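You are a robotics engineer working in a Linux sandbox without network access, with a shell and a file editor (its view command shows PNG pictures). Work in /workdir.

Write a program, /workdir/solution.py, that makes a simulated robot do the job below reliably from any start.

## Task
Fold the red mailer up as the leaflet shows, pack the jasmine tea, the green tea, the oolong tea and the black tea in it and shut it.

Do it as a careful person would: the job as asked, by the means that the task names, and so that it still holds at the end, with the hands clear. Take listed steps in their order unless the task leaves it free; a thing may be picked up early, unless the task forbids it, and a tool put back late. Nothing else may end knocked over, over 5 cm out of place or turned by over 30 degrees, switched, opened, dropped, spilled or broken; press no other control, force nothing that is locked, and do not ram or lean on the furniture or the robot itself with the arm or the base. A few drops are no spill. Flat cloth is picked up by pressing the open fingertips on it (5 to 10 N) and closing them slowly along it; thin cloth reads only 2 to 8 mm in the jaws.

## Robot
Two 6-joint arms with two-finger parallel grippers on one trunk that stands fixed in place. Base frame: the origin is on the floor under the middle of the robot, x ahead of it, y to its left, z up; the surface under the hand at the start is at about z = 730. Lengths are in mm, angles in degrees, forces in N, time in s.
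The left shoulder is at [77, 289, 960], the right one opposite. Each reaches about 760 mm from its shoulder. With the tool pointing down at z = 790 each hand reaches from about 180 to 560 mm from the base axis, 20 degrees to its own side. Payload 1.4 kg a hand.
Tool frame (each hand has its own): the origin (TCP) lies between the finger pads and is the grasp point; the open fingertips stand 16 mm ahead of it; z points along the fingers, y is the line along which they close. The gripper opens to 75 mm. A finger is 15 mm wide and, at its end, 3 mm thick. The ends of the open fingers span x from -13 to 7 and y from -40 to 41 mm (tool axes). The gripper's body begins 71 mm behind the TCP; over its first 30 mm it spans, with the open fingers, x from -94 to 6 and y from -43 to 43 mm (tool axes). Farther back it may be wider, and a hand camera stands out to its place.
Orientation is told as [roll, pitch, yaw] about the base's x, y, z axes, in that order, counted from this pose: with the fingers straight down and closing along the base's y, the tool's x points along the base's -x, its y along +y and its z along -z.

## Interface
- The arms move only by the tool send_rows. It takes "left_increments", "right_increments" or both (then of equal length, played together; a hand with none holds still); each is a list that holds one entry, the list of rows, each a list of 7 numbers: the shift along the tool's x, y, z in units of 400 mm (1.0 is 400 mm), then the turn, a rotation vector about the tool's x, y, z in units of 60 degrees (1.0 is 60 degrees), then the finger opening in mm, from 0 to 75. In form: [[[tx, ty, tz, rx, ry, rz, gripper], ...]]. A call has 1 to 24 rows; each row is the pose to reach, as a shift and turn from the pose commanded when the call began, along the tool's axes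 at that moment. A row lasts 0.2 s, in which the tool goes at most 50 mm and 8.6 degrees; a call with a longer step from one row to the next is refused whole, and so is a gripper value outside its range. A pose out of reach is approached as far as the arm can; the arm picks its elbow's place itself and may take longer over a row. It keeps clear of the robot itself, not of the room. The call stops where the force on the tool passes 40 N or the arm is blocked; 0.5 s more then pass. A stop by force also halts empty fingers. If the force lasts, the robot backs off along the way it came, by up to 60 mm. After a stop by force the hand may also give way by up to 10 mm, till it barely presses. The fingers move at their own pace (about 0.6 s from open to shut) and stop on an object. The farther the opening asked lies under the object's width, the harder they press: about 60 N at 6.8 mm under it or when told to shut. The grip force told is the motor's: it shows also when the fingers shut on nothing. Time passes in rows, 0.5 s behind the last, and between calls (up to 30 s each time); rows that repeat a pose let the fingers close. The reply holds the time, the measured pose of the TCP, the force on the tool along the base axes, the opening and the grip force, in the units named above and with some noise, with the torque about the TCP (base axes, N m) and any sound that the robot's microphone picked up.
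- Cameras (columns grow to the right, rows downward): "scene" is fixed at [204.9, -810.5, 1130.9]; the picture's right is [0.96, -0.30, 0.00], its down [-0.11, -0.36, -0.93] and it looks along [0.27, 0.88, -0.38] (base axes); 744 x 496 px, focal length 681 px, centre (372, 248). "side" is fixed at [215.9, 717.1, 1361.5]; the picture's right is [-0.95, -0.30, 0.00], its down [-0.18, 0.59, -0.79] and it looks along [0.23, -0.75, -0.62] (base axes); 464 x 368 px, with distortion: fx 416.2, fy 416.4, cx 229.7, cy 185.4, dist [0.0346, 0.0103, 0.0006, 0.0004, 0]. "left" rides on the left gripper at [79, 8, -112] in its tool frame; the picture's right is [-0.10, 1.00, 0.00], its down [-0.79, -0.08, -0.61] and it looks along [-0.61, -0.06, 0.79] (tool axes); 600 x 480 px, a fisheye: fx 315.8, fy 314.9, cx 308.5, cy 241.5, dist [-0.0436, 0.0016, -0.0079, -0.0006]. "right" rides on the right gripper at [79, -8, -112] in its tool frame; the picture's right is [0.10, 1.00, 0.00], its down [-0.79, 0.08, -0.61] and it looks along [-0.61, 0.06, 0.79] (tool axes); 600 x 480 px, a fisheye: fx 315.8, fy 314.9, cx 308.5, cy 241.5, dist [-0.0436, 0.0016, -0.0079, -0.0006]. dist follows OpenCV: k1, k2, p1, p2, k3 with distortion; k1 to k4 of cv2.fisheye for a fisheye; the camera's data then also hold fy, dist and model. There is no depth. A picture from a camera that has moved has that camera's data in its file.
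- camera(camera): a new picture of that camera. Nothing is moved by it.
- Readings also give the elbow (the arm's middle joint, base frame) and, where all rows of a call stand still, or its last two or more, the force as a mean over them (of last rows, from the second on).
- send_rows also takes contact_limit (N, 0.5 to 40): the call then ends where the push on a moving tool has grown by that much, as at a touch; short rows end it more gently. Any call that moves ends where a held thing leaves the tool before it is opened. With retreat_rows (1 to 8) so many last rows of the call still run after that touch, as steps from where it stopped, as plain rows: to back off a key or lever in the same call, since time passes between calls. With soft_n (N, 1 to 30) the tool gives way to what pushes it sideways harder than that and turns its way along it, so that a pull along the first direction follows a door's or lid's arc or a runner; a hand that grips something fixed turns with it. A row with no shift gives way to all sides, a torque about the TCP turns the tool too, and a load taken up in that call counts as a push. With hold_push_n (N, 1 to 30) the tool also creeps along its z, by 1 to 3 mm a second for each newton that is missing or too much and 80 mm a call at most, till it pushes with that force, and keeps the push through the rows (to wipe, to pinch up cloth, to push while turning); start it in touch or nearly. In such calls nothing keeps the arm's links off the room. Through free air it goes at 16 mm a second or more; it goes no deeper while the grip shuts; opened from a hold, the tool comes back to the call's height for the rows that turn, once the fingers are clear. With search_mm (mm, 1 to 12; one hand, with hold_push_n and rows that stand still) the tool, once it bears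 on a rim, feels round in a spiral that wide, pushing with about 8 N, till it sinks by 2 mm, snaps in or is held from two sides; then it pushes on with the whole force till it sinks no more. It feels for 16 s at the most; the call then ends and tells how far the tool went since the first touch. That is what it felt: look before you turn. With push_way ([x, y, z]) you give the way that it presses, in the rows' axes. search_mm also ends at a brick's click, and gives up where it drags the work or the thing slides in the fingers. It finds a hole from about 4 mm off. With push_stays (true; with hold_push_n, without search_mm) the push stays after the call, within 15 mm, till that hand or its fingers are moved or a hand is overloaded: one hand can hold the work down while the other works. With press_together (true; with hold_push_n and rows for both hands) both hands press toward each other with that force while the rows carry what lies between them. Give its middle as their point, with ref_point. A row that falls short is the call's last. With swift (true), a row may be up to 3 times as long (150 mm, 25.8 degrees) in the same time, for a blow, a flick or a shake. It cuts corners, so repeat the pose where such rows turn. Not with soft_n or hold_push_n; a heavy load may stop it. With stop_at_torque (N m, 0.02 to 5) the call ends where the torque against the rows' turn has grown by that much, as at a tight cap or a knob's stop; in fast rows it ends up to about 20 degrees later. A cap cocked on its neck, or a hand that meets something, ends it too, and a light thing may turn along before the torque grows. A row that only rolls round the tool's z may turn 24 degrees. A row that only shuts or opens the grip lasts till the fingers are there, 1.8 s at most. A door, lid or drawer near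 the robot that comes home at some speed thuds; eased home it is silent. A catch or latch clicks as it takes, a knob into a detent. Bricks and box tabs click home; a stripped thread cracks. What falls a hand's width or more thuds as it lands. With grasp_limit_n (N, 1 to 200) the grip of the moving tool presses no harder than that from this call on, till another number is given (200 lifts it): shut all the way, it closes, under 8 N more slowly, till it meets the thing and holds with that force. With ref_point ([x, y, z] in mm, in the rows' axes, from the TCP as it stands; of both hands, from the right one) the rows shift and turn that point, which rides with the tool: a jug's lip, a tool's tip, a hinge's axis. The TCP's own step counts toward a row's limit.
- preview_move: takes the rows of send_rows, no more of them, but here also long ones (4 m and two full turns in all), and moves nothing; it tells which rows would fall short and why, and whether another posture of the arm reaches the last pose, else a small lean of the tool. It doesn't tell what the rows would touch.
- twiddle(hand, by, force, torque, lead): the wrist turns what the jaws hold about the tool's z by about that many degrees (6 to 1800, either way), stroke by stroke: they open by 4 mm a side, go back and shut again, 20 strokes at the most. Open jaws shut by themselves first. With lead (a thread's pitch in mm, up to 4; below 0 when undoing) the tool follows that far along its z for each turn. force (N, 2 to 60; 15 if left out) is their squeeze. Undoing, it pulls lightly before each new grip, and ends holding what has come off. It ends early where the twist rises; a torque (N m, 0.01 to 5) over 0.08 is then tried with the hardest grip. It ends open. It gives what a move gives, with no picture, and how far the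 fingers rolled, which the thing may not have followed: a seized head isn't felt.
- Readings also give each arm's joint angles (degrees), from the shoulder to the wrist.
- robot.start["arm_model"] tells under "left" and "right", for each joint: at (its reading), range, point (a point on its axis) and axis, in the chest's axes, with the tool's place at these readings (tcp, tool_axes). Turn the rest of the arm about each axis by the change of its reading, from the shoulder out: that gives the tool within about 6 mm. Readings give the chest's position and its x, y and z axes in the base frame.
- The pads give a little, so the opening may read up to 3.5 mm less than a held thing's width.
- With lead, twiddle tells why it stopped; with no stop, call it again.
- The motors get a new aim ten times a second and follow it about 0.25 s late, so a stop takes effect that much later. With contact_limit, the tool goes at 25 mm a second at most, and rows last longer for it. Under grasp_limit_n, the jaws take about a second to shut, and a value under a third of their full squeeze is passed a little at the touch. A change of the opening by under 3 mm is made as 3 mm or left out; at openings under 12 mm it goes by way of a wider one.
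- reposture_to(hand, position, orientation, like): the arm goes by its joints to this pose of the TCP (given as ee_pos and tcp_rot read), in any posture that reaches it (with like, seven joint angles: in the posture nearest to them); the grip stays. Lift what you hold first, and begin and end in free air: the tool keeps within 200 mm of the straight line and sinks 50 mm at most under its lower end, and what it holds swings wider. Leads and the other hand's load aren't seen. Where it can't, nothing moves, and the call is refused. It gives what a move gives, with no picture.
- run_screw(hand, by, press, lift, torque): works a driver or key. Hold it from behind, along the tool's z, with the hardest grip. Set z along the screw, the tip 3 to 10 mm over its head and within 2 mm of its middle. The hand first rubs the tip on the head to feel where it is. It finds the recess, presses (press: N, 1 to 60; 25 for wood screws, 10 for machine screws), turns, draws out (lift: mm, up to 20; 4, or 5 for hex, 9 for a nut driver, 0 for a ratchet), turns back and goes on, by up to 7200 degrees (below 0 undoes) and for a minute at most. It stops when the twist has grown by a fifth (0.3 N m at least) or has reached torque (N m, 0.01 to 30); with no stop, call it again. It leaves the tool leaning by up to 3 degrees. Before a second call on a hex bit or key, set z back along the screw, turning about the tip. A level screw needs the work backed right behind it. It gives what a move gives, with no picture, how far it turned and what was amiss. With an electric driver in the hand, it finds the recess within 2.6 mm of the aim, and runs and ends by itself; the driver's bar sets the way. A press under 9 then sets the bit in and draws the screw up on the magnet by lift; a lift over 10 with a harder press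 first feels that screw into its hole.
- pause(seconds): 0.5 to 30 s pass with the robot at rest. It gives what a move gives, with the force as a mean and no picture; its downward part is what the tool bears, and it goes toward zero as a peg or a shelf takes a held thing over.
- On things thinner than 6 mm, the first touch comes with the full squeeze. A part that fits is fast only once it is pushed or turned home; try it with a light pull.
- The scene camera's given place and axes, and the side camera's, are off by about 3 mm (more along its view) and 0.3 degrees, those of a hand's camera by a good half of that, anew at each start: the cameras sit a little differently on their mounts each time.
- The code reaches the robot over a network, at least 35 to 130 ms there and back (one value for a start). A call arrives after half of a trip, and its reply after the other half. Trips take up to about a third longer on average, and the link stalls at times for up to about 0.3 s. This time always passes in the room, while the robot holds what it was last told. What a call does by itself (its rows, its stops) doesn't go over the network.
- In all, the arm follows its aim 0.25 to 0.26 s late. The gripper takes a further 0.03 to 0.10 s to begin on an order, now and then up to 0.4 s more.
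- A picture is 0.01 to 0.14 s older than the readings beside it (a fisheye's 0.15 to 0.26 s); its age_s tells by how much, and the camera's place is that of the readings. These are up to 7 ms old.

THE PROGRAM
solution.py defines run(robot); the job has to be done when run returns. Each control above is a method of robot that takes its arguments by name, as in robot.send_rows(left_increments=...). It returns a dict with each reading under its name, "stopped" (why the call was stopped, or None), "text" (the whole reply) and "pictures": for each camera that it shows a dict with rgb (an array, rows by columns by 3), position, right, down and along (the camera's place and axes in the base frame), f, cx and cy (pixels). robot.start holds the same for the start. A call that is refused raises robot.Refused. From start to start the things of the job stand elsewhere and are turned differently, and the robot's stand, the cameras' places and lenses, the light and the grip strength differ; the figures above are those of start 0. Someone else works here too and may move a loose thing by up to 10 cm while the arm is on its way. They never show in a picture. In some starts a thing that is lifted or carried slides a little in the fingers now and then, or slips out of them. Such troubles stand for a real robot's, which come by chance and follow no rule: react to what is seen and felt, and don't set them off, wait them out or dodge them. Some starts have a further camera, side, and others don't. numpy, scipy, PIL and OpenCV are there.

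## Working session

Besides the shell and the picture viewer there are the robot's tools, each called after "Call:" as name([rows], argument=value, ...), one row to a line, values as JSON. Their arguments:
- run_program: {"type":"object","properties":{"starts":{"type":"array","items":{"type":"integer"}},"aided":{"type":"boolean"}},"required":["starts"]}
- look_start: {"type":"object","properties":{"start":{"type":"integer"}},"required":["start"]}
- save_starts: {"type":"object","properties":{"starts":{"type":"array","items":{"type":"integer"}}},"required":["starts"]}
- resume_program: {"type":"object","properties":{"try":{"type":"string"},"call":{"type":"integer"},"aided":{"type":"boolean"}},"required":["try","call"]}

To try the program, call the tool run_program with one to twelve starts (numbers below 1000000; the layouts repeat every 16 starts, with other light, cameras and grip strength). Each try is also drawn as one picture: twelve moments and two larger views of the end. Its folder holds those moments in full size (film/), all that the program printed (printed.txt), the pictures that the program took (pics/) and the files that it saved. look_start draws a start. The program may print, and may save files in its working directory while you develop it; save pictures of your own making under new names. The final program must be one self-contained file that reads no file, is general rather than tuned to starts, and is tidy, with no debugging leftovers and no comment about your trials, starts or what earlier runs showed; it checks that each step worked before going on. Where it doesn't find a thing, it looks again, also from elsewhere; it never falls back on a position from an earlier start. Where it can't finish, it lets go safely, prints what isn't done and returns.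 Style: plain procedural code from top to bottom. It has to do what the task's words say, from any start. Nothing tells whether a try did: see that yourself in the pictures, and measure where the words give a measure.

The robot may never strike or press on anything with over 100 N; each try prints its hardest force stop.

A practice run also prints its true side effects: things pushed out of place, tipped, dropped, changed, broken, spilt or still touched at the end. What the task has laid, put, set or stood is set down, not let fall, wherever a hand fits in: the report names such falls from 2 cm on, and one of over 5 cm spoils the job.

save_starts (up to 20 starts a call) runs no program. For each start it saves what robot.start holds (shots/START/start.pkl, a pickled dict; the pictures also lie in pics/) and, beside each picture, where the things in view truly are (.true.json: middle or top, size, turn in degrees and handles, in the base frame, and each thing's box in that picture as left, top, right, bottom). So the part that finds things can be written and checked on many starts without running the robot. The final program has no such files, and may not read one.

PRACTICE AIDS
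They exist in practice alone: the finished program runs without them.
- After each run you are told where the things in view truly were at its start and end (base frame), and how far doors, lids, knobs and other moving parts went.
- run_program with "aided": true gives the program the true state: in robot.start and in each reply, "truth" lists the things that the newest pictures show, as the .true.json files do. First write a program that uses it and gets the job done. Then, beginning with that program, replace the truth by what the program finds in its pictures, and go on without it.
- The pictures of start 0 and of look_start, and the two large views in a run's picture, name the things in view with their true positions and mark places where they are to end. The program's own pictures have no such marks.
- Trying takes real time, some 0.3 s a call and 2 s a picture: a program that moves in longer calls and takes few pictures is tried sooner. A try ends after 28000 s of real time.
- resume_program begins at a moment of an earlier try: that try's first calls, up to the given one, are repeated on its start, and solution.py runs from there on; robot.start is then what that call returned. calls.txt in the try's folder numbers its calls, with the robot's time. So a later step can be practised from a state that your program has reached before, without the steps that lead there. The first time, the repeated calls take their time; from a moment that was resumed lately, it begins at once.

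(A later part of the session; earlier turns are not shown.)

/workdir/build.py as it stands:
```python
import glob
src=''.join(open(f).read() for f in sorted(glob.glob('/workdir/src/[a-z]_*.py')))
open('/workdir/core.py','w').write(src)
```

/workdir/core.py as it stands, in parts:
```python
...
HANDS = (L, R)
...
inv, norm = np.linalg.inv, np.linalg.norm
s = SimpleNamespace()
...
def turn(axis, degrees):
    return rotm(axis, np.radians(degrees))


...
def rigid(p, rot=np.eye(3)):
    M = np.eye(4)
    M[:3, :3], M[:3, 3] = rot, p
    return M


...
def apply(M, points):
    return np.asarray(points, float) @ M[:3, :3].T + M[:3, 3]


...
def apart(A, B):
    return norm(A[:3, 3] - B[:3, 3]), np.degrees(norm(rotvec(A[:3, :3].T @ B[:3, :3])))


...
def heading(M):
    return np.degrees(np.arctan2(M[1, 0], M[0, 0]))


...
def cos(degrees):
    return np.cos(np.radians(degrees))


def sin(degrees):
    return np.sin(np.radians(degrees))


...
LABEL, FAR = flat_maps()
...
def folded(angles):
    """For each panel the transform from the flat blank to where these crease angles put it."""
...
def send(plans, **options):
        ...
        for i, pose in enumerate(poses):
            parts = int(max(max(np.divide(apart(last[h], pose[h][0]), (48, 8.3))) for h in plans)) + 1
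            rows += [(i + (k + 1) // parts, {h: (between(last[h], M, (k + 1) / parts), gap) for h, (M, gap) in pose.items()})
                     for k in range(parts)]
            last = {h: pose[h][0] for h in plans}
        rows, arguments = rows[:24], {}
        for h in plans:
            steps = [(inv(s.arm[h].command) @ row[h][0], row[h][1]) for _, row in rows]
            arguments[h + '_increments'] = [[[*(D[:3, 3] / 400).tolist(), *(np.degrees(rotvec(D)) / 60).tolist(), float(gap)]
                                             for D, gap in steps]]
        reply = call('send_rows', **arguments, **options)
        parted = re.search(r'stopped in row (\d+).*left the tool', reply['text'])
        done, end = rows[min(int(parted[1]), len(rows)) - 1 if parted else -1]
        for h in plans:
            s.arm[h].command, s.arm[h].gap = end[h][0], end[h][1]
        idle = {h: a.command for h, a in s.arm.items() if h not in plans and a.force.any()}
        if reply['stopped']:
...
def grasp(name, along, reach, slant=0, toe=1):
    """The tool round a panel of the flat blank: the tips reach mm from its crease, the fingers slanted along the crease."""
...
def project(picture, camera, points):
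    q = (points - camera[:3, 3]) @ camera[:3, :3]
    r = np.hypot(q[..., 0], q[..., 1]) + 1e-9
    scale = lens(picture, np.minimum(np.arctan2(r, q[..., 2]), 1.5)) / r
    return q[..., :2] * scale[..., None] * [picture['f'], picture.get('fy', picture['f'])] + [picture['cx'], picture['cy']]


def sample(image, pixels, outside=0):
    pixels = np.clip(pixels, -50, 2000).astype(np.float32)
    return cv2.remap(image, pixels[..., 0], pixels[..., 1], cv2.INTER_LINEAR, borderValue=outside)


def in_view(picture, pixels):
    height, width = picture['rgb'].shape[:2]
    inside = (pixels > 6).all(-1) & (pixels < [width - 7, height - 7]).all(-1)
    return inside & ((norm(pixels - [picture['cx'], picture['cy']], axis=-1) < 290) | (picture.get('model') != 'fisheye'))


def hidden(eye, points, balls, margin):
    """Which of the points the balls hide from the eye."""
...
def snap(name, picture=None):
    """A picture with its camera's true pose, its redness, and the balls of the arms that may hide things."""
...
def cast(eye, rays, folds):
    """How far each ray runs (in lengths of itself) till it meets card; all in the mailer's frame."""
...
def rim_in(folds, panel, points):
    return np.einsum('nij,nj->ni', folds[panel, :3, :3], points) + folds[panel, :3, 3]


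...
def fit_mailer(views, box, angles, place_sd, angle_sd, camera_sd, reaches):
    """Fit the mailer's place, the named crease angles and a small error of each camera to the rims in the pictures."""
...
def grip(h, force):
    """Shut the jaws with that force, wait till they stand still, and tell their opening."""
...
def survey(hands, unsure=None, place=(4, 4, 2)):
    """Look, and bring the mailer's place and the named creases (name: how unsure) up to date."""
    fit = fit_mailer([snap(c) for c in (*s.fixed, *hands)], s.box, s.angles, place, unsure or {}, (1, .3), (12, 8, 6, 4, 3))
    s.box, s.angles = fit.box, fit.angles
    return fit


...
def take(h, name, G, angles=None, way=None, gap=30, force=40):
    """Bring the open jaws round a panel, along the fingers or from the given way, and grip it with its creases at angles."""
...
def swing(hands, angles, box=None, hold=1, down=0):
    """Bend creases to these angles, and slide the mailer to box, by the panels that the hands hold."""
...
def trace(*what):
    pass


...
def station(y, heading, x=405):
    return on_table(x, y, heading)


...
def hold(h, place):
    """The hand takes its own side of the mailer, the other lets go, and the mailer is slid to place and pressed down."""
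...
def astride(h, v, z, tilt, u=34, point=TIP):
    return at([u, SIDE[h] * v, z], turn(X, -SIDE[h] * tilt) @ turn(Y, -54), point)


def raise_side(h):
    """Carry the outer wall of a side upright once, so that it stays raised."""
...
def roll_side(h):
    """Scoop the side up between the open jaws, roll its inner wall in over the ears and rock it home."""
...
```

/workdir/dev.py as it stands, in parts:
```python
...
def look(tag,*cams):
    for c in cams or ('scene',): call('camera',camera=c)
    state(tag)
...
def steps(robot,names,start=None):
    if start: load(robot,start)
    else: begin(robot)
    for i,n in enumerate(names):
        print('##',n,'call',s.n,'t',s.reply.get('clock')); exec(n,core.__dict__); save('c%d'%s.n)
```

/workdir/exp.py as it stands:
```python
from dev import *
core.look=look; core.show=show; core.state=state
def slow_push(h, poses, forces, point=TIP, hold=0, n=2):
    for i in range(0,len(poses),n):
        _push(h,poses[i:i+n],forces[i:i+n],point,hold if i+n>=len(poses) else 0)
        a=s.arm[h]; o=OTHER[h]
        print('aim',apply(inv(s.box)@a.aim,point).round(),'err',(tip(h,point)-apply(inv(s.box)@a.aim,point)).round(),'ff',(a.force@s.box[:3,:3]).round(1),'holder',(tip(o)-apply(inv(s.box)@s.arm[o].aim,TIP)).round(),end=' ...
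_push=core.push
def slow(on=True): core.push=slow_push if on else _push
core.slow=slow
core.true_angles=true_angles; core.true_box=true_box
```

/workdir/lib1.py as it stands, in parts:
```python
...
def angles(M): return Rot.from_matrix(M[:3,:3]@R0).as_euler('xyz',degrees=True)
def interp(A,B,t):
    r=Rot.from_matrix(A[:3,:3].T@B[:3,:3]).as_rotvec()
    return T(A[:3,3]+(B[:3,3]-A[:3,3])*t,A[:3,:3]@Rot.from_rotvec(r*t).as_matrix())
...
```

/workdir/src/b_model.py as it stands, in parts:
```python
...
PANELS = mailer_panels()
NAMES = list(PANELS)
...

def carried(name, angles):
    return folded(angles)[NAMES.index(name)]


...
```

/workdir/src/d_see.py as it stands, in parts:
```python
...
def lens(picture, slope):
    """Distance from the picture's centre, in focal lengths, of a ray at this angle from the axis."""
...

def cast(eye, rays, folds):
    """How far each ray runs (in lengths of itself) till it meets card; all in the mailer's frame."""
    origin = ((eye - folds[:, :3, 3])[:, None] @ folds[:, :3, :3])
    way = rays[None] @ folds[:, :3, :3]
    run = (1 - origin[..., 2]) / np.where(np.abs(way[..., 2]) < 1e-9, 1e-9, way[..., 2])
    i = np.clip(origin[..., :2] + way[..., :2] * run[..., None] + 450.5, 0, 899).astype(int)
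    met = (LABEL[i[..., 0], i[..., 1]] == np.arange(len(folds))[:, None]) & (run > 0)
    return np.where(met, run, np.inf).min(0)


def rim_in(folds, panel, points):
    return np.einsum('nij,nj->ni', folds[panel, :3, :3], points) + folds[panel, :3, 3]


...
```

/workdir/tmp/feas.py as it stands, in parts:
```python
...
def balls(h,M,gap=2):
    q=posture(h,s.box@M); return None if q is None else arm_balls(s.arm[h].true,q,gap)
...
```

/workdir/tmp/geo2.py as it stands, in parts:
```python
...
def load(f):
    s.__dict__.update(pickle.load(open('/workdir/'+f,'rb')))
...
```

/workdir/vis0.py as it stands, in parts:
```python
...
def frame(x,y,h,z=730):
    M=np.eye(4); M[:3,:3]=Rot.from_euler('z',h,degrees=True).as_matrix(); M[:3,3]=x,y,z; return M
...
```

```bash
cd /workdir && ls runs/*/sv*.pkl | wc -l; ls runs/*/sv*.pkl | cut -d/ -f2 | uniq -c | tr '\n' ';'; cat tmp/mont.py; cat > tmp/svv.py <<'E'
import sys,pickle,cv2,numpy as np
d=pickle.load(open(sys.argv[1],'rb'))
ims=[]
for n,p,c,b in d['views']:
    im=p['rgb'][...,::-1]
    r=im[...,2].astype(float);g=im[...,1].astype(float)
    m=((r-g)/(r+g+8)>.35).astype(np.uint8); m=cv2.morphologyEx(m,cv2.MORPH_OPEN,np.ones((5,5)))
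    ys,xs=np.nonzero(m); x0,x1,y0,y1=max(0,xs.min()-15),xs.max()+15,max(0,ys.min()-15),ys.max()+15
    im=im[y0:y1,x0:x1]; k=min(560/im.shape[1],480/im.shape[0]); im=cv2.resize(im,None,fx=k,fy=k,interpolation=cv2.INTER_CUBIC)
    o=np.zeros((480,560,3),np.uint8); o[:im.shape[0],:im.shape[1]]=im[:480,:560]; ims.append(o)
cv2.imwrite('/workdir/tmp/m.png',np.hstack(ims) if len(ims)<4 else np.vstack([np.hstack(ims[:2]),np.hstack(ims[2:])]))
print({k:round(v) for k,v in d['T'].items() if abs(v)>1},d['fresh'])
E
python tmp/svv.py runs/102_start10/sv340.pkl
```

```text
127
     13 086_start6;     14 087_start6;      2 088_start6;      5 094_start6;      7 095_start6;      5 096_start6;      4 097_start6;      2 098_start6;     21 102_start0;     21 102_start10;     33 102_start9;import sys,cv2,numpy as np
def mont(files,out,cols=2,w=None,crop=None,scale=1,gamma=None):
    ims=[]
    for f in files:
        im=cv2.imread(f) if isinstance(f,str) else f
        if crop: im=im[crop[1]:crop[3],crop[0]:crop[2]]
        if gamma: im=(255*(im/255.)**gamma).astype(np.uint8)
        if scale!=1: im=cv2.resize(im,None,fx=scale,fy=scale,interpolation=cv2.INTER_CUBIC if scale>1 else cv2.INTER_AREA)
        im=im.copy()
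        if isinstance(f,str): cv2.putText(im,f.split('/')[-1][:-4],(3,14),0,.5,(0,255,255),1)
        ims.append(im)
    H=max(i.shape[0] for i in ims);W=max(i.shape[1] for i in ims)
    rows=(len(ims)+cols-1)//cols
    o=np.zeros((H*rows,W*cols,3),np.uint8)
    for k,i in enumerate(ims): o[k//cols*H:k//cols*H+i.shape[0],k%cols*W:k%cols*W+i.shape[1]]=i
    cv2.imwrite(out,o)
if __name__=='__main__':
    import argparse
    a=argparse.ArgumentParser();a.add_argument('f',nargs='+');a.add_argument('-o',default='/workdir/tmp/m.png');a.add_argument('-c',type=int,default=2);a.add_argument('-s',type=float,default=1);a.add_argument('-k',type=int,nargs=4);a.add_argument('-g',type=float)
    a=a.parse_args();mont(a.f,a.o,a.c,crop=a.k,scale=a.s,gamma=a.g)
{'left front ear': 89, 'left inner': 57, 'front': 72, 'right front ear': 90, 'left back ear': 87, 'right inner': 58, 'right back ear': 59, 'back': 71, 'left wing': 14, 'right wing': 1} {'right back ear', 'right inner', 'left inner', 'right outer', 'left outer', 'left back ear', 'right front ear', 'left front ear', 'right top', 'left top'}
```

View /workdir/tmp/m.png

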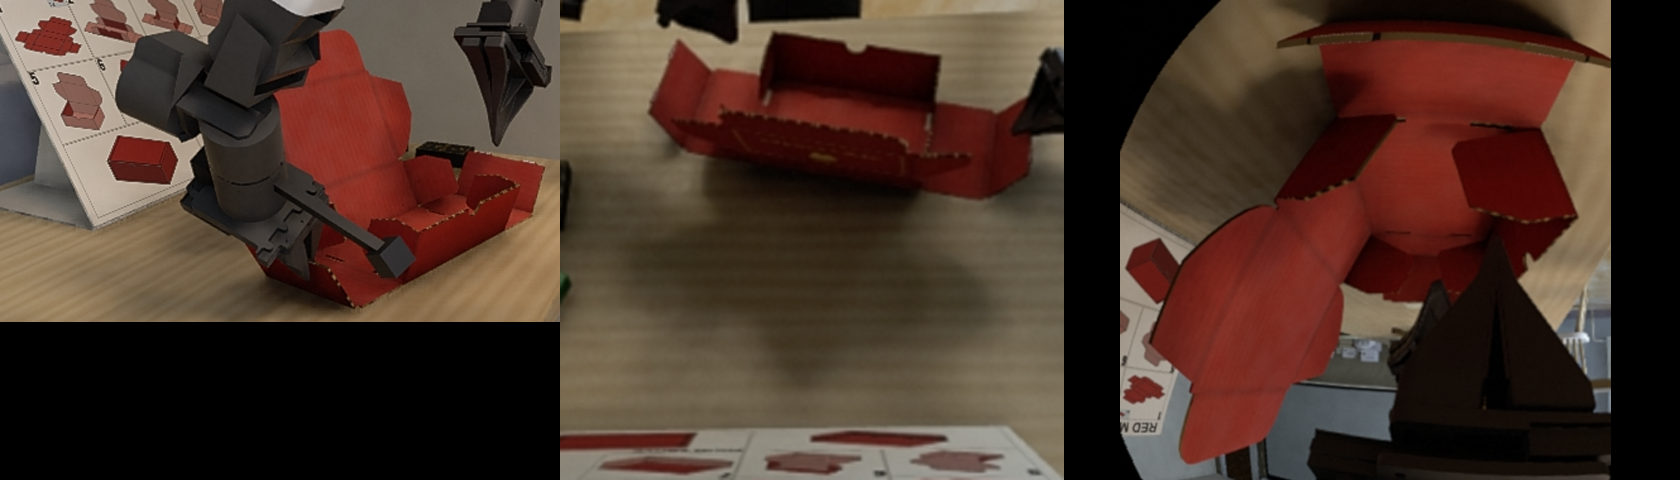

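```bash
cd /workdir && sed -i 's/(D)) \/ 60).tolist(), float(gap)\]/(D)) \/ 60).tolist(), float(np.clip(gap, 0, 75))]/' src/c_arm.py && grep -n "np.clip(gap" src/c_arm.py && python build.py && cat > tmp/svload.py <<'E'
import sys,glob,pickle; sys.path.insert(0,'/workdir')
import core
from core import *
np.set_printoptions(precision=2,suppress=True,linewidth=200)
def view_of(name,picture,camera,balls):
    s.fixed={name:camera}; 
    old=core.balls_now,core.tool; core.balls_now=lambda h:balls if h==L else balls[:0]
    core.tool=lambda h:camera; s.arm={h:SimpleNamespace(mount=np.eye(4)) for h in HANDS}
    v=core.snap(name,picture); core.balls_now,core.tool=old
    return v
def load(f):
    d=pickle.load(open(f,'rb')); s.table=d['table']; d['views']=[view_of(*v) for v in d['views']]; return SimpleNamespace(**d)
FILES=sorted(glob.glob('/workdir/runs/*/sv*.pkl'))
E
cat > tmp/colstat.py <<'E'
from svload import *
rng=np.random.default_rng(0)
for f in FILES[::9]:
    d=load(f); ang={**d.angles,**{n:d.T[n] for n in d.fresh}}
    fit=fit_mailer(d.views,d.box,ang,(4,4,2),{},(1,.3),(12,8,6,4,3)); F=folded(ang)
    i=np.argwhere(LABEL<255); i=i[rng.choice(len(i),4000)]; k=LABEL[i[:,0],i[:,1]]
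    P=rim_in(F,k,np.c_[i-450.,np.ones(len(i))]); out=[]
    for v,c in zip(d.views,fit.cameras):
        loc=inv(fit.box)@c; eye=loc[:3,3]; px=project(v.picture,loc,P)
        ok=(cast(eye,P-eye,F)>.995)&in_view(v.picture,px)&~hidden(c[:3,3],apply(fit.box,P),v.balls,2)
        inner=((eye-P)*F[k,:3,2]).sum(1)>0
        rgb=sample(cv2.GaussianBlur(v.rgb,(0,0),1),px[:,None])[:,0]; sat=(rgb[:,0]-rgb[:,1])/(rgb[:,0]+rgb[:,1]+8); lg=np.log((rgb[:,0]+2)/(rgb[:,1]+2))
        out.append(v.name[:2]+' '+' '.join(str(np.percentile(lg[ok&(inner==q)],[15,50,85]).round(1)) if (ok&(inner==q)).sum()>30 else '-' for q in (True,False)))
    print(f[14:],' | '.join(out))
E
cd tmp && OMP_NUM_THREADS=1 python colstat.py
```

```text
228:            arguments[h + '_increments'] = [[[*(D[:3, 3] / 400).tolist(), *(np.degrees(rotvec(D)) / 60).tolist(), float(np.clip(gap, 0, 75))]
086_start6/sv076.pkl sc [0.7 0.9 1. ] - | si [0.  0.2 0.9] - | le [0.9 1.  1. ] -
086_start6/sv220.pkl sc [0.1 0.6 1.2] [0.1 0.1 0.1] | si [0.3 1.  1.1] [0.2 0.2 0.3] | le [0.2 0.9 1.4] -
087_start6/sv245.pkl sc [0.7 0.9 1. ] [1.  1.5 1.7] | si [0.6 0.8 1.1] [0.4 0.8 1.3] | le [0.9 1.  1.1] [0.7 1.1 1.6]
088_start6/sv305.pkl sc [0.9 0.9 1. ] [1.1 1.2 1.3] | si [0.  0.5 1.1] [0.3 1.2 1.4] | ri [0.9 1.  1.1] [0.8 1.  1.9]
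095_start6/sv376.pkl sc [0.5 0.9 1. ] [0.8 1.3 1.4] | si [0.4 0.6 0.9] - | ri [1.  1.3 1.6] [0.7 1.1 2.4]
096_start6/sv553.pkl sc - [0.8 1.3 1.4] | si - - | ri [-0.2  1.1  1.4] [1.  1.3 1.6]
102_start0/sv135.pkl sc [0.9 1.  1.1] [0.7 0.8 1. ] | si [0.9 1.  1.1] - | ri [1.  1.  1.1] -
102_start0/sv267.pkl sc [1.  1.1 1.4] [1.4 1.7 2. ] | si [0.9 1.  1.3] [0.7 1.  1.3] | le [1.  1.1 1.3] [0.9 1.1 1.4]
102_start0/sv424.pkl sc [0.4 1.  1.3] [1.3 1.9 2.3] | si [0.7 1.1 1.3] [1.  1.3 1.5] | le [1.2 1.4 1.7] [1.2 1.4 1.6]
102_start10/sv224.pkl sc [1.  1.1 1.4] [1.3 1.7 1.8] | si [1.  1.2 1.5] [1.1 1.5 1.7] | le [1.1 1.3 1.5] -
102_start10/sv340.pkl sc [1.  1.1 1.4] [1.3 1.6 1.7] | si [1.  1.4 1.8] [0.8 1.3 1.5] | ri [1.  1.1 1.3] [0.7 1.7 2.2]
102_start9/sv167.pkl sc [0.9 1.  1.4] [1.1 1.7 2. ] | si [0.9 1.1 1.3] - | le [1.1 1.3 1.4] -
102_start9/sv295.pkl sc [1.  1.4 1.7] [1.  1.4 1.7] | si [0.9 1.  1.7] - | le [0.9 1.  1.2] [1.4 1.6 2.1]
102_start9/sv437.pkl sc [0.9 1.1 1.4] [1.3 1.5 2.2] | si [0.8 1.1 1.5] [1.3 1.7 1.9] | ri [1.  1.3 1.6] [0.8 1.2 2.3]
102_start9/sv632.pkl sc [0.3 0.9 1.4] [1.  1.9 2. ] | si [0.8 1.1 1.5] [1.3 1.7 2. ] | ri [0.3 1.3 1.7] [0.7 1.3 1.6]
```

```bash
cd /workdir && python - <<'E'
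p='src/d_see.py'; t=open(p).read()
old=t[t.index('def cast(eye'):t.index('def rim_in(')]
new='''def runs(eye, rays, folds, panels):
    """How far each ray runs (in lengths of itself) till it meets each of these panels; all in the mailer's frame."""
    origin = (eye - folds[panels, None, :3, 3]) @ folds[panels, :3, :3]
    way = rays @ folds[panels, :3, :3]
    run = (1 - origin[..., 2]) / np.where(np.abs(way[..., 2]) < 1e-9, 1e-9, way[..., 2])
    i, j = (np.clip(origin[..., k] + way[..., k] * run + 450.5, 0, 899).astype(int) for k in (0, 1))
    return np.where((LABEL[i, j] == panels[:, None]) & (run > 0), run, np.inf)


def cast(eye, rays, folds):
    return runs(eye, rays, folds, np.arange(len(folds))).min(0)


def fan(view, box):
    """Rays of a view, some 6 mm apart at the mailer: their origin, direction, redness and colour."""
    picture, eye = view.picture, view.camera[:3, 3]
    middle = apply(box, [20, 0, 50]) - eye
    step = int(np.clip(6.5 * picture['f'] / norm(middle), 3, 9))
    rows, columns = (i[step // 2::step, step // 2::step].ravel() for i in np.indices(view.red.shape))
    offset = (np.c_[columns, rows] - [picture['cx'], picture['cy']]) / [picture['f'], picture.get('fy', picture['f'])]
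    radius, slopes = norm(offset, axis=1) + 1e-9, np.linspace(0, 1.2, 60)
    slope = np.interp(radius, lens(picture, slopes), slopes)
    rays = np.c_[offset * (np.sin(slope) / radius)[:, None], np.cos(slope)] @ view.camera[:3, :3].T
    red = view.red[rows, columns]
    keep = in_view(picture, np.c_[columns, rows]) & (norm(np.cross(rays, middle), axis=1) < 290)
    keep[keep] = (red[keep] > .8) | ~hidden(eye, eye + rays[keep] * (norm(middle) + 100), view.balls, 2)
    colour = np.log(cv2.GaussianBlur(view.rgb, (0, 0), 1)[rows, columns, 0] + 12)
    return np.c_[np.tile(eye, (len(rays), 1)), rays, red, colour][keep]


def scan_mailer(views, box, angles, unsure, sure):
    """A coarse search far and wide for the place and crease angles that make the panels cover the red, each in an even shade."""
    fans = [fan(v, box) for v in views]
    data = np.vstack(fans)
    red, shade, every = data[:, 6], data[:, 7], np.arange(len(NAMES))
    source = np.repeat(np.arange(len(views)) * len(NAMES), [len(f) for f in fans])

    def cost(panel, depth):
        on = np.isfinite(depth)
        group, weight, here = (source + panel)[on], red[on], shade[on]
        trust = weight
        for _ in range(2):
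            mean = np.bincount(group, trust * here) / (np.bincount(group, trust) + 1e-9)
            odd = 1 - np.exp(-((here - mean[group]) / .16) ** 2)
            trust = weight * (1.02 - odd)
        return red[~on].sum() + (1 - weight + .5 * weight * odd).sum()

    def hits(place, folds, panels):
        run = runs(apply(inv(place), data[:, :3]), data[:, 3:6] @ place[:3, :3], folds, panels)
        return panels[run.argmin(0)], run.min(0)

    def best_place(place, steps):
        folds = folded(bent)

        def placed(M):
            return cost(*hits(M, folds, every)) + min(60, np.sum(np.divide(apart(box, M), sure) ** 2) * 3)

        least = placed(place)
        for step in steps:
            for _ in range(8):
                moves = [rigid(g * step * d) for d in (X, Y) for g in (-1, 1)] + [rigid(0, turn(Z, g * step / 3)) for g in (-1, 1)]
                value, move = min(((placed(place @ M), M) for M in moves), key=lambda pair: pair[0])
                if value >= least:
                    break
                least, place = value, place @ move
        return place

    bent, clarity = dict(angles), {}
    place = best_place(box, (36, 12, 4))
    for name in [*sorted(unsure, key=unsure.get, reverse=True), *(n for n in unsure if unsure[n] > 3)]:
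        moving = np.array([k for k, n in enumerate(NAMES) if name in lineage(n)])
        panel, depth = hits(place, folded(bent), np.setdiff1d(every, moving))
        changes = np.array([c for c in (0, *(g * k for k in (4, 8, 13, *range(20, 200, 9)) for g in (-1, 1)))
                            if -50 < angles.get(name, 0) + c < 150 or c == 0])
        costs = []
        for change in changes:
            own, near = hits(place, folded({**bent, name: angles.get(name, 0) + change}), moving)
            costs.append(cost(np.where(near < depth, own, panel), np.minimum(near, depth)))
        best = np.argmin(costs + np.minimum((changes / unsure[name]) ** 2 * 2, 120 / unsure[name]))
        bent[name] = angles.get(name, 0) + changes[best]
        clarity[name] = np.array(costs)[np.abs(changes - changes[best]) > 18].min() - costs[best]
    return best_place(place, (12, 4)), bent, clarity


'''
t=t.replace(old,new); open(p,'w').write(t)
p='src/b_model.py'; t=open(p).read()
t=t.replace('''def carried(name''','''def lineage(name):
    """A panel and those between it and the floor."""
    return [name, *lineage(PANELS[name][0])] if name else []


def carried(name''')
open(p,'w').write(t)
E
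python build.py; cat > tmp/scant.py <<'E'
from svload import *
import time
ab=lambda n:''.join(w[0] for w in n.split()) if ' ' in n else n
def free(d):
    out={}
    for n in NAMES[1:]:
        side=n.split()[0]
        if side in HANDS and d.angles.get(side+' outer',0)>85 and 'wing' not in n: continue
        out[n]=d.sd.get(n,2 if 'top' in n else 3)
    return out
if __name__=='__main__':
  for f in FILES[int(sys.argv[1])::int(sys.argv[2])]:
    d=load(f); t=time.time(); un=free(d)
    place,bent,cl=scan_mailer(d.views,d.box,d.angles,un,(5,2)); t=time.time()-t
    fit=fit_mailer(d.views,place,bent,(4,4,2),{n:min(v,5) for n,v in un.items()},(1,.3),(10,6,4,3))
    D=inv(d.tbox)@fit.box
    print(f[14:-4].replace('_start','_'),'%.1fs q%.2f'%(t,fit.quality),D[:2,3].round(),'%.0f'%heading(D),'mv %.0f'%apart(place,fit.box)[0],' '.join('%s %.0f>%.0f>%.0f/%.0f%s(%.0f)'%(ab(n),d.angles.get(n,0),bent[n],fit.angles[n],d.T.get(n,np.nan),'' if n in d.fresh else '?',cl[n]) for n in un if not abs(fit.angles[n]-d.T.get(n,0))<4.5 or abs(d.angles.get(n,0)-fit.angles[n])>12))
E
cd tmp; export OMP_NUM_THREADS=1; (python scant.py 0 6 > o1.txt &  python scant.py 3 6 > o2.txt; wait); sort o1.txt o2.txt
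```

```text
086_6/sv076 0.6s q0.85 [ 4. -0.] 0 mv 1 
086_6/sv130 1.2s q0.96 [ 5. -2.] 0 mv 1 
086_6/sv176 0.8s q0.89 [ 6. -1.] 0 mv 2 back 66>66>66/15?(442)
086_6/sv220 1.0s q0.27 [ 45. -73.] -1 mv 2 front 73>81>81/52(-2) lid 2>6>7/1?(141) lo 0>38>42/0(29) li 58>-16>-16/57(43) rbe 0>-4>-6/0(-13) ro 0>-4>-4/1(-10) ri 59>59>59/75(-14) rw 0>-4>-6/0?(-15)
086_6/sv245 0.7s q0.94 [ 3. -0.] -0 mv 2 front 74>36>34/34?(26) rfe -25>-25>-25/1(-30)
087_6/sv220 0.8s q0.90 [ 2. -0.] 0 mv 3 front 73>81>80/72(26)
087_6/sv245 0.6s q0.91 [ 5. -0.] -0 mv 1 
087_6/sv276 0.6s q0.84 [4. 3.] -0 mv 2 
087_6/sv305 0.8s q0.86 [3. 2.] 0 mv 1 
088_6/sv305 0.8s q0.85 [3. 2.] 0 mv 1 
094_6/sv354 0.4s q0.93 [4. 2.] -0 mv 4 back 90>90>90/67?(271)
094_6/sv391 0.7s q0.89 [3. 2.] 0 mv 1 front 82>86>79/90(15)
095_6/sv376 0.5s q0.90 [ 5. -1.] -0 mv 1 
095_6/sv424 0.4s q0.87 [ 4. -2.] -0 mv 2 
096_6/sv512 0.5s q0.87 [ 6. -0.] 0 mv 1 
096_6/sv553 0.5s q0.75 [3. 1.] -0 mv 5 front 85>85>85/90(6) lid 3>3>0/-5?(148) tuck 95>30>30/31?(15) rw 94>90>90/66(-4)
097_6/sv527 0.4s q0.87 [3. 0.] -0 mv 3 lw 94>107>107/91(4)
098_6/sv567 0.5s q0.91 [2. 1.] 1 mv 4 tuck 86>142>143/86?(32)
102_0/sv135 0.8s q0.95 [-1. -2.] 0 mv 2 
102_0/sv181 0.6s q0.98 [ 1. -3.] -0 mv 1 
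102_0/sv238 0.7s q0.95 [-0. -2.] -0 mv 1 
102_0/sv267 1.1s q0.96 [-1. -2.] -0 mv 0 
102_0/sv307 0.8s q0.91 [-0. -3.] -0 mv 0 front 77>81>83/78?(14) back 54>74>72/135?(407) lbe 93>10>7/7(37) lw 10>10>12/20?(34) rfe -25>-25>-26/-35(-1)
102_0/sv352 1.3s q0.89 [ 1. -3.] -0 mv 2 lbe 93>93>92/8(-24)
102_0/sv424 0.8s q0.62 [-1. -1.] 0 mv 12 front 90>86>80/92?(-2) back 89>89>90/82?(310)
102_10/sv120 0.7s q0.98 [5. 2.] 0 mv 3 
102_10/sv166 0.5s q0.97 [6. 1.] 0 mv 0 
102_10/sv224 0.7s q0.91 [5. 2.] 1 mv 3 
102_10/sv253 1.2s q0.96 [7. 1.] 1 mv 4 
102_10/sv295 0.9s q0.92 [5. 2.] 0 mv 2 
102_10/sv340 0.8s q0.88 [4. 5.] 1 mv 1 back 55>63>64/71?(518)
102_10/sv428 0.8s q0.81 [4. 3.] -0 mv 1 back 89>89>89/82?(308)
102_9/sv122 0.6s q0.95 [ 0. -3.] 0 mv 3 
102_9/sv167 0.6s q0.98 [ 2. -5.] -0 mv 0 
102_9/sv224 0.5s q0.95 [ 2. -3.] 0 mv 2 
102_9/sv253 1.0s q0.96 [ 1. -5.] 0 mv 2 rfe -25>-25>-30/-37(7)
102_9/sv295 0.8s q0.92 [ 1. -3.] -0 mv 2 
102_9/sv340 0.8s q0.87 [ 3. -3.] -0 mv 2 
102_9/sv405 0.8s q0.79 [  3. -10.] -0 mv 1 back 89>89>88/79?(203)
102_9/sv437 0.6s q0.86 [ 2. -3.] -0 mv 1 
102_9/sv484 0.5s q0.90 [ 1. -5.] -0 mv 3 
102_9/sv572 0.5s q0.85 [ 3. -5.] 0 mv 2 
102_9/sv632 0.6s q0.94 [ 0. -3.] 1 mv 2 
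```

```bash
cd /workdir; grep -n -A14 "^(84.5, 31)" runs/102_start9/printed.txt | cut -c1-200 | head -40
```

```text
113:(84.5, 31) l [38.9 82.2 38.6] g 15.8 7.5 F [-4.1, 3.4, 6.4]  T 410 32 -13  lfe=90 li=138 lt=19 rfe=89 lo=90 ri=59 lbe=90 rbe=60
114-  ! 382 stopped in row 5 (left hand): the held thing left the tool; the commanded pose is now the measured one
115-31 l [-47.5  82.8  58. ] g 14.5 1.3 F [-0.7, -3.7, 21.3]  T 410 33 -13  lfe=90 li=117 lt=57 rfe=89 lo=90 ri=59 lbe=90 rbe=59
116-  ! 387 stopped in row 5 (left hand): the held thing left the tool; the commanded pose is now the measured one
117-34 l [-53.4  84.   54.4] g 14.4 0.2 F [-1.2, -4.0, 24.0]  T 407 34 -12  lfe=90 li=106 lt=72 rfe=89 lo=90 ri=59 lbe=90 rbe=60
118-  ! 392 stopped in row 5 (left hand): the held thing left the tool; the commanded pose is now the measured one
119-37 l [-53.8  84.7  53.2] g 14.5 0.5 F [0.0, -4.5, 29.1]  T 408 35 -13  lfe=90 li=106 lt=73 rfe=89 lo=90 ri=59 lbe=90 rbe=60
120-  ! 395 heard: click, click
121-  ! 397 stopped in row 5 (left hand): the held thing left the tool; the commanded pose is now the measured one
122-37 l [-56.1  84.9  50.7] g 14.5 0.4 F [-1.7, -4.2, 32.4]  T 407 35 -12  lfe=90 li=85 lt=96 rfe=89 lo=90 ri=59 lbe=90 rbe=60
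123-  sv 405 off [ 3. -2.] -1.4 moved 5 1 q 0.83 n 415 front 88/92? back 89/79?
124-CHECKPOINT c405 call 405
125-## right_wall() call 405 t 580.5
126-  sv 409 off [ 3. -3.] -0.9 moved 1 1 q 0.85 n 535 
127-took l [-6.2 89.4 26.1] g 7.3 40.7 F [0.4, -1.6, 0.4]  T 407 36 -13 1 lfe=90 li=86 lt=95 rfe=89 lo=90 ri=59 lbe=90 rbe=60
--
145:(84.5, 31) r [ 36.7 -86.1  36.9] g 15.6 9.0 F [-6.8, -5.0, 6.7]  T 397 -20 13  lfe=90 li=86 lt=95 rfe=90 lo=90 ro=90 rt=21 ri=138 rbe=90
146-  ! 461 stopped in row 2 (right hand): the held thing left the tool; the commanded pose is now the measured one
147-  ! 469 stopped in row 4 (right hand): the held thing left the tool; the commanded pose is now the measured one
148-31 r [-48.7 -89.1  56.8] g 14.9 1.5 F [1.1, 3.8, 21.6]  T 394 -20 15 3 li=86 rfe=90 front=91 ro=90 rt=70 ri=110 rbe=90 back=91
149-  ! 473 stopped in row 6 (right hand): the held thing left the tool; the commanded pose is now the measured one
150-  ! 474 heard: click, click
151-34 r [-54.1 -89.1  54.3] g 14.6 1.1 F [0.3, 1.8, 23.5]  T 388 -23 16  li=86 rfe=90 front=91 ro=90 rt=85 ri=95 rbe=90 back=91
152-  sv 480 off [ 3. -3.] -0.2 moved 13 4 q 0.87 n 364 front 89/91 back 89/91
153-CHECKPOINT c480 call 480
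154-## pack() call 480 t 685.2
155-  sv 484 off [ 1. -5.] -0.2 moved 3 0 q 0.88 n 661 
156-took r [ -3.4 -90.3  31. ] g 7.3 42.1 F [-0.9, 0.1, 0.5]  T 386 -28 17  li=86 rfe=90 front=91 ro=90 rt=84 ri=96 rbe=90 back=91
157-swung r [ -5.9 -93.1  29.2] g 7.4 42.5 F [-4.1, -5.0, 5.0]  T 400 -2 1  li=86 rfe=90 front=91 ro=90 rt=84 ri=97 rbe=90 back=91
158-  sv 499 off [ 2. -3.] 0.0 moved 5 1 q 0.90 n 968 back 89/91 lid 3/-0
159-plan jasmine tea 14 ('left',) T 401 -1 1  lt=93 rfe=90 front=91 ro=90 rt=82 ri=97 back=91
```

```bash
cd /workdir && for f in runs/0[6-9]*/printed.txt; do if grep -q -i "click" $f; then echo "== $f"; grep -i -B3 -A1 "click" $f | grep -v "^ *!" | cut -c1-170 | head -7; fi; done | tail -70
```

```text
== runs/074_start6/printed.txt
[-44.6 -84.2  59.1] 0
(10, 22) r [ 31.2 -91.6  15.1] g 13.7 8.0 F [-0.4, -0.3, 18.9]  T 412 -42 11  ro=90 rt=79 rfe=90 ri=102 lfe=79 rbe~80 front~90 back~78 rw=13 li=49 lbe=53
[-46.1 -84.5  58. ] 0
(12, 22) r [ 32.1 -90.5  15.3] g 14.0 10.2 F [-3.4, -3.1, 21.0]  T 412 -42 11  ro=90 rt=84 rfe=90 ri=97 lfe=79 rbe~80 front~90 back~78 rw=13 li=49 lbe=53
== runs/079_start6/printed.txt
(18, array([-43.2, -82.6,  59.3])) r [ 34.8 -91.2  17.9] g 14.0 5.7 F [-2.2, -1.5, 16.5]  T 411 -43 11  ro=90 rt=62 rfe=90 ri=118 lfe=79 rbe~80 front~90 back~78 rw=3 li=4
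(22, array([-43.6, -82.4,  58.1])) r [ 34.3 -91.1  16.6] g 14.3 6.1 F [-2.0, -2.0, 19.7]  T 412 -43 11  ro=90 rt=72 rfe=90 ri=108 lfe=79 rbe~80 front~90 back~78 rw=13 li=
(25, array([-45.9, -83.5,  55.7])) r [ 31.3 -92.6  13.1] g 16.5 1.4 F [0.4, 0.1, 20.2]  T 412 -43 11  ro=90 rt=88 rfe=90 ri=93 lfe=79 rbe~80 front~90 back~78 rw=13 li=49 
== runs/082_start6/printed.txt
(20, array([-38.3,  81. ,  59.5])) l [40.5 88.7 19.5] g 14.0 2.2 F [1.7, 0.8, 15.6]  T 410 19 -16  lfe=90 lo=90 lt=62 li=118 lbe=90
(24, array([-40.3,  81.5,  57.9])) l [38.1 89.4 17.2] g 14.3 4.1 F [-1.7, 0.0, 19.8]  T 410 19 -16  lfe=90 lo=90 lt=70 li=110 lbe=90
(27, array([-41.3,  81.8,  56.3])) l [37.2 89.7 15.7] g 14.3 3.2 F [0.5, 0.8, 22.6]  T 410 19 -16  lfe=90 lo=90 lt=84 li=96 lbe=90
== runs/087_start6/printed.txt
32 l [-50.1  83.4  53.2] g 16.0 7.8 F [-1.6, 2.9, 29.3]  T 400 32 -15  rfe=89 ri=59 lfe=90 rbe=45 lo=90 lt=71 li=106 lbe=90
  sv 352 off [3. 3.] -0.0 moved 2 2 q 0.76 n 210 front 81/91? back 89/67?
ERR the left wall has not clicked home [('run', 5), ('steps', 88), ('<module>', 1), ('left_wall', 1478), ('roll_side', 1457)]
end T 400 32 -15  rfe=89 ri=59 lfe=90 rbe=44 lo=89 lt=59 li=77 lw=11
== runs/093_start6/printed.txt
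  r6 throat [-48.8  83.7  58.3] tip [28.5 90.7 15.3]  l [-46.1  84.1  58.3] g 14.6 0.9 F [2.6, -4.8, 18.7]  T 400 33 -15  lo=90 lt=68 li=108
5 throat [-43.9  82.3  60.6] tip [33.7 93.8 19.3]  l [-41.2  82.6  60.6] g 15.7 6.0 F [-1.6, 3.0, 7.4]  T 400 33 -15  lo=90 lt=70 li=110
31 throat [-50.7  84.5  53.3] tip [25.7 96.2  9.8]  l [-47.9  85.   53.3] g 15.7 5.7 F [0.7, -1.6, 25.3]  T 400 33 -15  lo=90 lt=75 li=105
== runs/094_start6/printed.txt
## latch(L) call 333 t 501.1
31 l [-47.1  84.2  58.3] g 14.6 0.1 F [0.4, -5.0, 21.2]  T 400 33 -15  lo=90 lt=61 li=115
== runs/095_start6/printed.txt
31 r [-49.  -88.5  57.2] g 15.1 2.0 F [1.4, 2.6, 20.2]  T 393 -24 14 3 ro=90 rt=70 ri=110 rbe=90 back=91
34 r [-54.4 -90.2  54.9] g 14.8 1.5 F [1.1, 3.5, 25.3]  T 388 -27 14 1 ro=90 rt=85 ri=95 rbe=90 back=91
```

```bash
cd /workdir
cat > solution.py <<'E'
import sys; sys.path.insert(0,'/workdir')
from exp import *
@guarded
def run(robot):
    steps(robot,["""hold(L, station(38, -12, 408))
survey([R], {'right back ear': 5, 'back': 5, 'front': 4})
take(R, 'right back ear', grasp('right back ear', 90, 34, -36))
swing([R], {'back': 77}, down=6)
raise_side(L)""","s.mute=['right','wing','ear']; roll_side(L)","""
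h=L
def pose(roll, z=62): return astride(h, 86, z, -roll, -42, THROAT)
go(h, pose(4, 68), step=4, lever=THROAT); trace('a',h,THROAT)
go(h, pose(6), force=-Z * 10, hold=2); trace('b',h,THROAT)
""","""
go(h, pose(17), gap=[22], step=3, hold=2); trace('c',h,THROAT)
for f in (16,22,27,32,36):
    go(h, pose(17), force=-Z * f, hold=2); trace(str(f),h,THROAT)
look('x',R,'scene')
"""],'/workdir/runs/102_start10/c347.pkl')
E
```

```text
(no output)
```

Call:
resume_program(try="102_start10", call=347, aided=true)

```text
start 10: the program ran to its end; ended at 553 s after 41 calls; force stops 0; side effects: present right back ear is still touched; present left side is still touched; present left inner is still touched; present left roll is still touched; picture: runs/103_start10/film.png
truly, at the start (base frame, mm): red mailer middle [429.0, -10.0, 731.0], turned -104.0 degrees; jasmine tea middle [498.0, 382.0, 740.0], turned -92.0 degrees; red mailer inside top [433.0, -11.0, 732.0], turned -104.0 degrees; green tea middle [570.0, -277.0, 740.0], turned -25.0 degrees; oolong tea middle [486.0, 298.0, 740.0], turned -105.0 degrees; black tea middle [475.0, -250.0, 740.0], turned 130.0 degrees; red mailer left front ear middle [376.0, 121.0, 731.0], turned to -0.0 degrees (shut 90.0, open 0.0); red mailer left inner wall middle [475.0, 169.0, 731.0], turned to 0.0 degrees (shut 90.0, open 0.0); red mailer left wall top middle [467.0, 139.0, 731.0], turned to 0.0 degrees (shut 90.0, open 0.0); red mailer left outer wall middle [459.0, 108.0, 731.0], turned to -0.0 degrees (shut 90.0, open 0.0); red mailer front wall middle [347.0, 11.0, 731.0], turned to 0.0 degrees (shut 90.0, open 0.0); red mailer right front ear middle [320.0, -100.0, 731.0], turned to -0.0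 degrees (shut 90.0, open 0.0); red mailer left back ear middle [539.0, 79.0, 731.0], turned to 0.0 degrees (shut 90.0, open 0.0); red mailer right outer wall middle [399.0, -128.0, 731.0], turned to -0.0 degrees (shut 90.0, open 0.0); red mailer right wall top middle [391.0, -159.0, 731.0], turned to 0.0 degrees (shut 90.0, open 0.0); red mailer right inner wall middle [384.0, -190.0, 731.0], turned to 0.0 degrees (shut 90.0, open 0.0)
truly, at the end (base frame, mm): red mailer middle [404.0, 21.0, 731.0], turned -108.0 degrees; jasmine tea middle [498.0, 382.0, 740.0], turned -92.0 degrees; green tea middle [570.0, -277.0, 740.0], turned -25.0 degrees; oolong tea middle [397.0, 342.0, 740.0], turned -82.0 degrees; black tea middle [471.0, -272.0, 740.0], turned 89.0 degrees; red mailer left outer wall middle [432.0, 108.0, 761.0], turned to 90.3 degrees (shut 90.0, open 0.0); red mailer left inner wall middle [430.0, 101.0, 765.0], turned to 123.0 degrees (shut 90.0, open 0.0); red mailer right back ear middle [406.0, -89.0, 758.0], turned to 55.0 degrees (shut 90.0, open 0.0); red mailer left wall top middle [431.0, 106.0, 792.0], turned to 51.4 degrees (shut 90.0, open 0.0); red mailer right outer wall middle [367.0, -95.0, 732.0], turned to 0.9 degrees (shut 90.0, open 0.0); red mailer left front ear middle [402.0, 115.0, 758.0], turned to 89.8 degrees (shut 90.0, open 0.0); red mailer right front ear middle [348.0, -55.0, 758.0], turned to 90.0 degrees (shut 90.0, open 0.0); red mailer right wall top middle [357.0, -126.0, 732.0], turned to 0.2 degrees (shut 90.0, open 0.0); red mailer right inner wall middle [352.0, -142.0, 757.0], turned to 58.2 degrees (shut 90.0, open 0.0); red mailer right lid wing middle [424.0, -95.0, 846.0], turned to 0.3 degrees (shut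 90.0, open 0.0); red mailer left lid wing middle [488.0, 103.0, 846.0], turned to -2.4 degrees (shut 90.0, open 0.0)
truly, parts that move: red mailer left front ear turns from 90 (shut) to 0 (open) degrees: -0 at the start, -75.3 to 165.1 on the way, 89.8 at the end; red mailer left inner wall turns from 90 (shut) to 0 (open) degrees: 0 at the start, 0 to 139.3 on the way, 123 at the end; red mailer left wall top turns from 90 (shut) to 0 (open) degrees: 0 at the start, -1.4 to 51.4 on the way, 51.4 at the end; red mailer left outer wall turns from 90 (shut) to 0 (open) degrees: -0 at the start, -6.6 to 90.5 on the way, 90.3 at the end; red mailer front wall turns from 90 (shut) to 0 (open) degrees: 0 at the start, 0 to 165 on the way, 92 at the end; red mailer right front ear turns from 90 (shut) to 0 (open) degrees: -0 at the start, -75.3 to 167.5 on the way, 90 at the end; red mailer left back ear turns from 90 (shut) to 0 (open) degrees: 0 at the start, -1.1 to 161.6 on the way, 89.8 at the end; red mailer right outer wall turns from 90 (shut) to 0 (open) degrees: -0 at the start, -1.6 to 4.3 on the way, 0.9 at the end
rfe=90 ri=58 rbe=58
swung l [-12.6 132.4  76.7] g 1.9 34.4 F [4.2, -2.1, -0.3]  T 401 23 -15 1 lfe=89 li=53 lo=42 rfe=90 ri=58 rbe=58
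CHECKPOINT c363 call 363
## s.mute=['right','wing','ear']; roll_side(L) call 363 t 524.7
  sv 367 off [6. 1.] 0.7 moved 7 0 q 0.85 n 412 lo 37/37 li 52/53 front 92/92? back 80/81?
(160, 59) l [ 34.6 160.4  55.6] g 47.7 0.1 F [2.8, 0.3, -5.9]  T 402 23 -15 1 li=60 lo=39
(130, 68) l [ 35.9 132.1  66.7] g 47.7 0.0 F [3.3, 1.8, -5.3]  T 402 23 -15 1 li=78 lt=3 lo=50
(103, 68) l [ 36.  105.2  68.1] g 50.9 0.2 F [2.8, 0.7, -4.4]  T 402 23 -15 1 li=88 lt=4 lo=60
(74, 62) l [39.1 78.9 63.9] g 50.9 0.1 F [1.1, 1.8, -0.5]  T 403 23 -16 1 li=72 lt=2 lo=90
swung r [  24.7 -106.1   33.2] g 1.6 35.6 F [1.0, -0.3, 10.7]  T 403 22 -17 2 li=76 lt=3 lo=88
(73, 50) l [40.8 75.2 57.3] g 44.8 0.3 F [-0.2, 2.2, -3.0]  T 403 22 -17 1 li=96 lt=4 lo=90
(74, 42) l [40.8 75.  48.9] g 38.1 0.2 F [-0.8, 1.5, -2.8]  T 403 22 -17 1 li=114 lt=7 lo=90
(76.5, 36) l [40.9 76.8 43.6] g 31.0 1.0 F [-4.9, 2.6, 4.6]  T 404 21 -17 1 li=127 lt=9 lo=90
(84.5, 31) l [41.2 83.3 40.3] g 16.3 15.7 F [-3.6, 3.4, 4.8]  T 404 21 -17 1 li=139 lt=18 lo=90
CHECKPOINT c376 call 376
## 
h=L
def pose(roll, z=62): return astride(h, 86, z, -roll, -42, THROAT)
go(h, pose(4, 68), step=4, lever=THROAT); trace('a',h,THROAT)
go(h, pose(6), force=-Z * 10, hold=2); trace('b',h,THROAT)
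 call 376 t 540.9
  ! 377 stopped in row 3 (left hand): the held thing left the tool; the commanded pose is now the measured one
a l [-36.3  83.1  74.8] g 15.4 2.1 F [-1.3, 2.2, 5.3]  T 404 20 -18  li=131 lt=34 lo=90
b l [-36.9  82.5  63.1] g 15.7 3.9 F [0.0, 1.9, 9.9]  T 404 20 -18  li=129 lt=42 lo=90
CHECKPOINT c380 call 380
## 
go(h, pose(17), gap=[22], step=3, hold=2); trace('c',h,THROAT)
for f in (16,22,27,32,36):
    go(h, pose(17), force=-Z * f, hold=2); trace(str(f),h,THROAT)
look('x',R,'scene')
 call 380 t 545.4
c l [-38.3  80.2  59.9] g 22.4 3.6 F [0.4, 0.1, 8.5]  T 404 21 -18  li=127 lt=46 lo=90
16 l [-39.4  80.7  58.6] g 22.4 3.8 F [0.3, 0.8, 13.7]  T 404 21 -18  li=126 lt=47 lo=90
22 l [-41.3  81.5  57.1] g 22.4 3.7 F [0.8, -1.2, 18.0]  T 404 21 -18  li=126 lt=48 lo=90
27 l [-42.2  82.   55.7] g 22.4 3.9 F [-1.0, -0.2, 23.5]  T 404 21 -18  li=125 lt=49 lo=90
32 l [-44.3  83.   52. ] g 22.4 2.5 F [1.2, -3.0, 24.7]  T 404 21 -18  li=124 lt=51 lo=90
36 l [-44.6  83.1  51.4] g 22.4 3.1 F [2.3, -2.9, 26.4]  T 404 21 -18  li=123 lt=51 lo=90
x T 404 21 -18  li=123 lt=51 lo=90
CHECKPOINT c388 call 388
```

```bash
cd /workdir && cat > solution.py <<'E'
import sys; sys.path.insert(0,'/workdir')
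from exp import *
@guarded
def run(robot):
    steps(robot,["""
h=L
def pose(roll, z=62): return astride(h, 86, z, -roll, -42, THROAT)
for f in (18,24,28):
    go(h, pose(1), force=-Z * f, hold=2); trace(str(f),h,THROAT)
grip(h,6); trace('g6',h,THROAT)
go(h, pose(1), force=-Z * 34, hold=2); trace('34',h,THROAT)
grip(h,25); trace('g25',h,THROAT)
grip(h,5); trace('g5',h,THROAT)
go(h, pose(1), force=-Z * 40, hold=2); trace('40',h,THROAT)
"""],'/workdir/runs/103_start10/c380.pkl')
E
```

```text
(no output)
```

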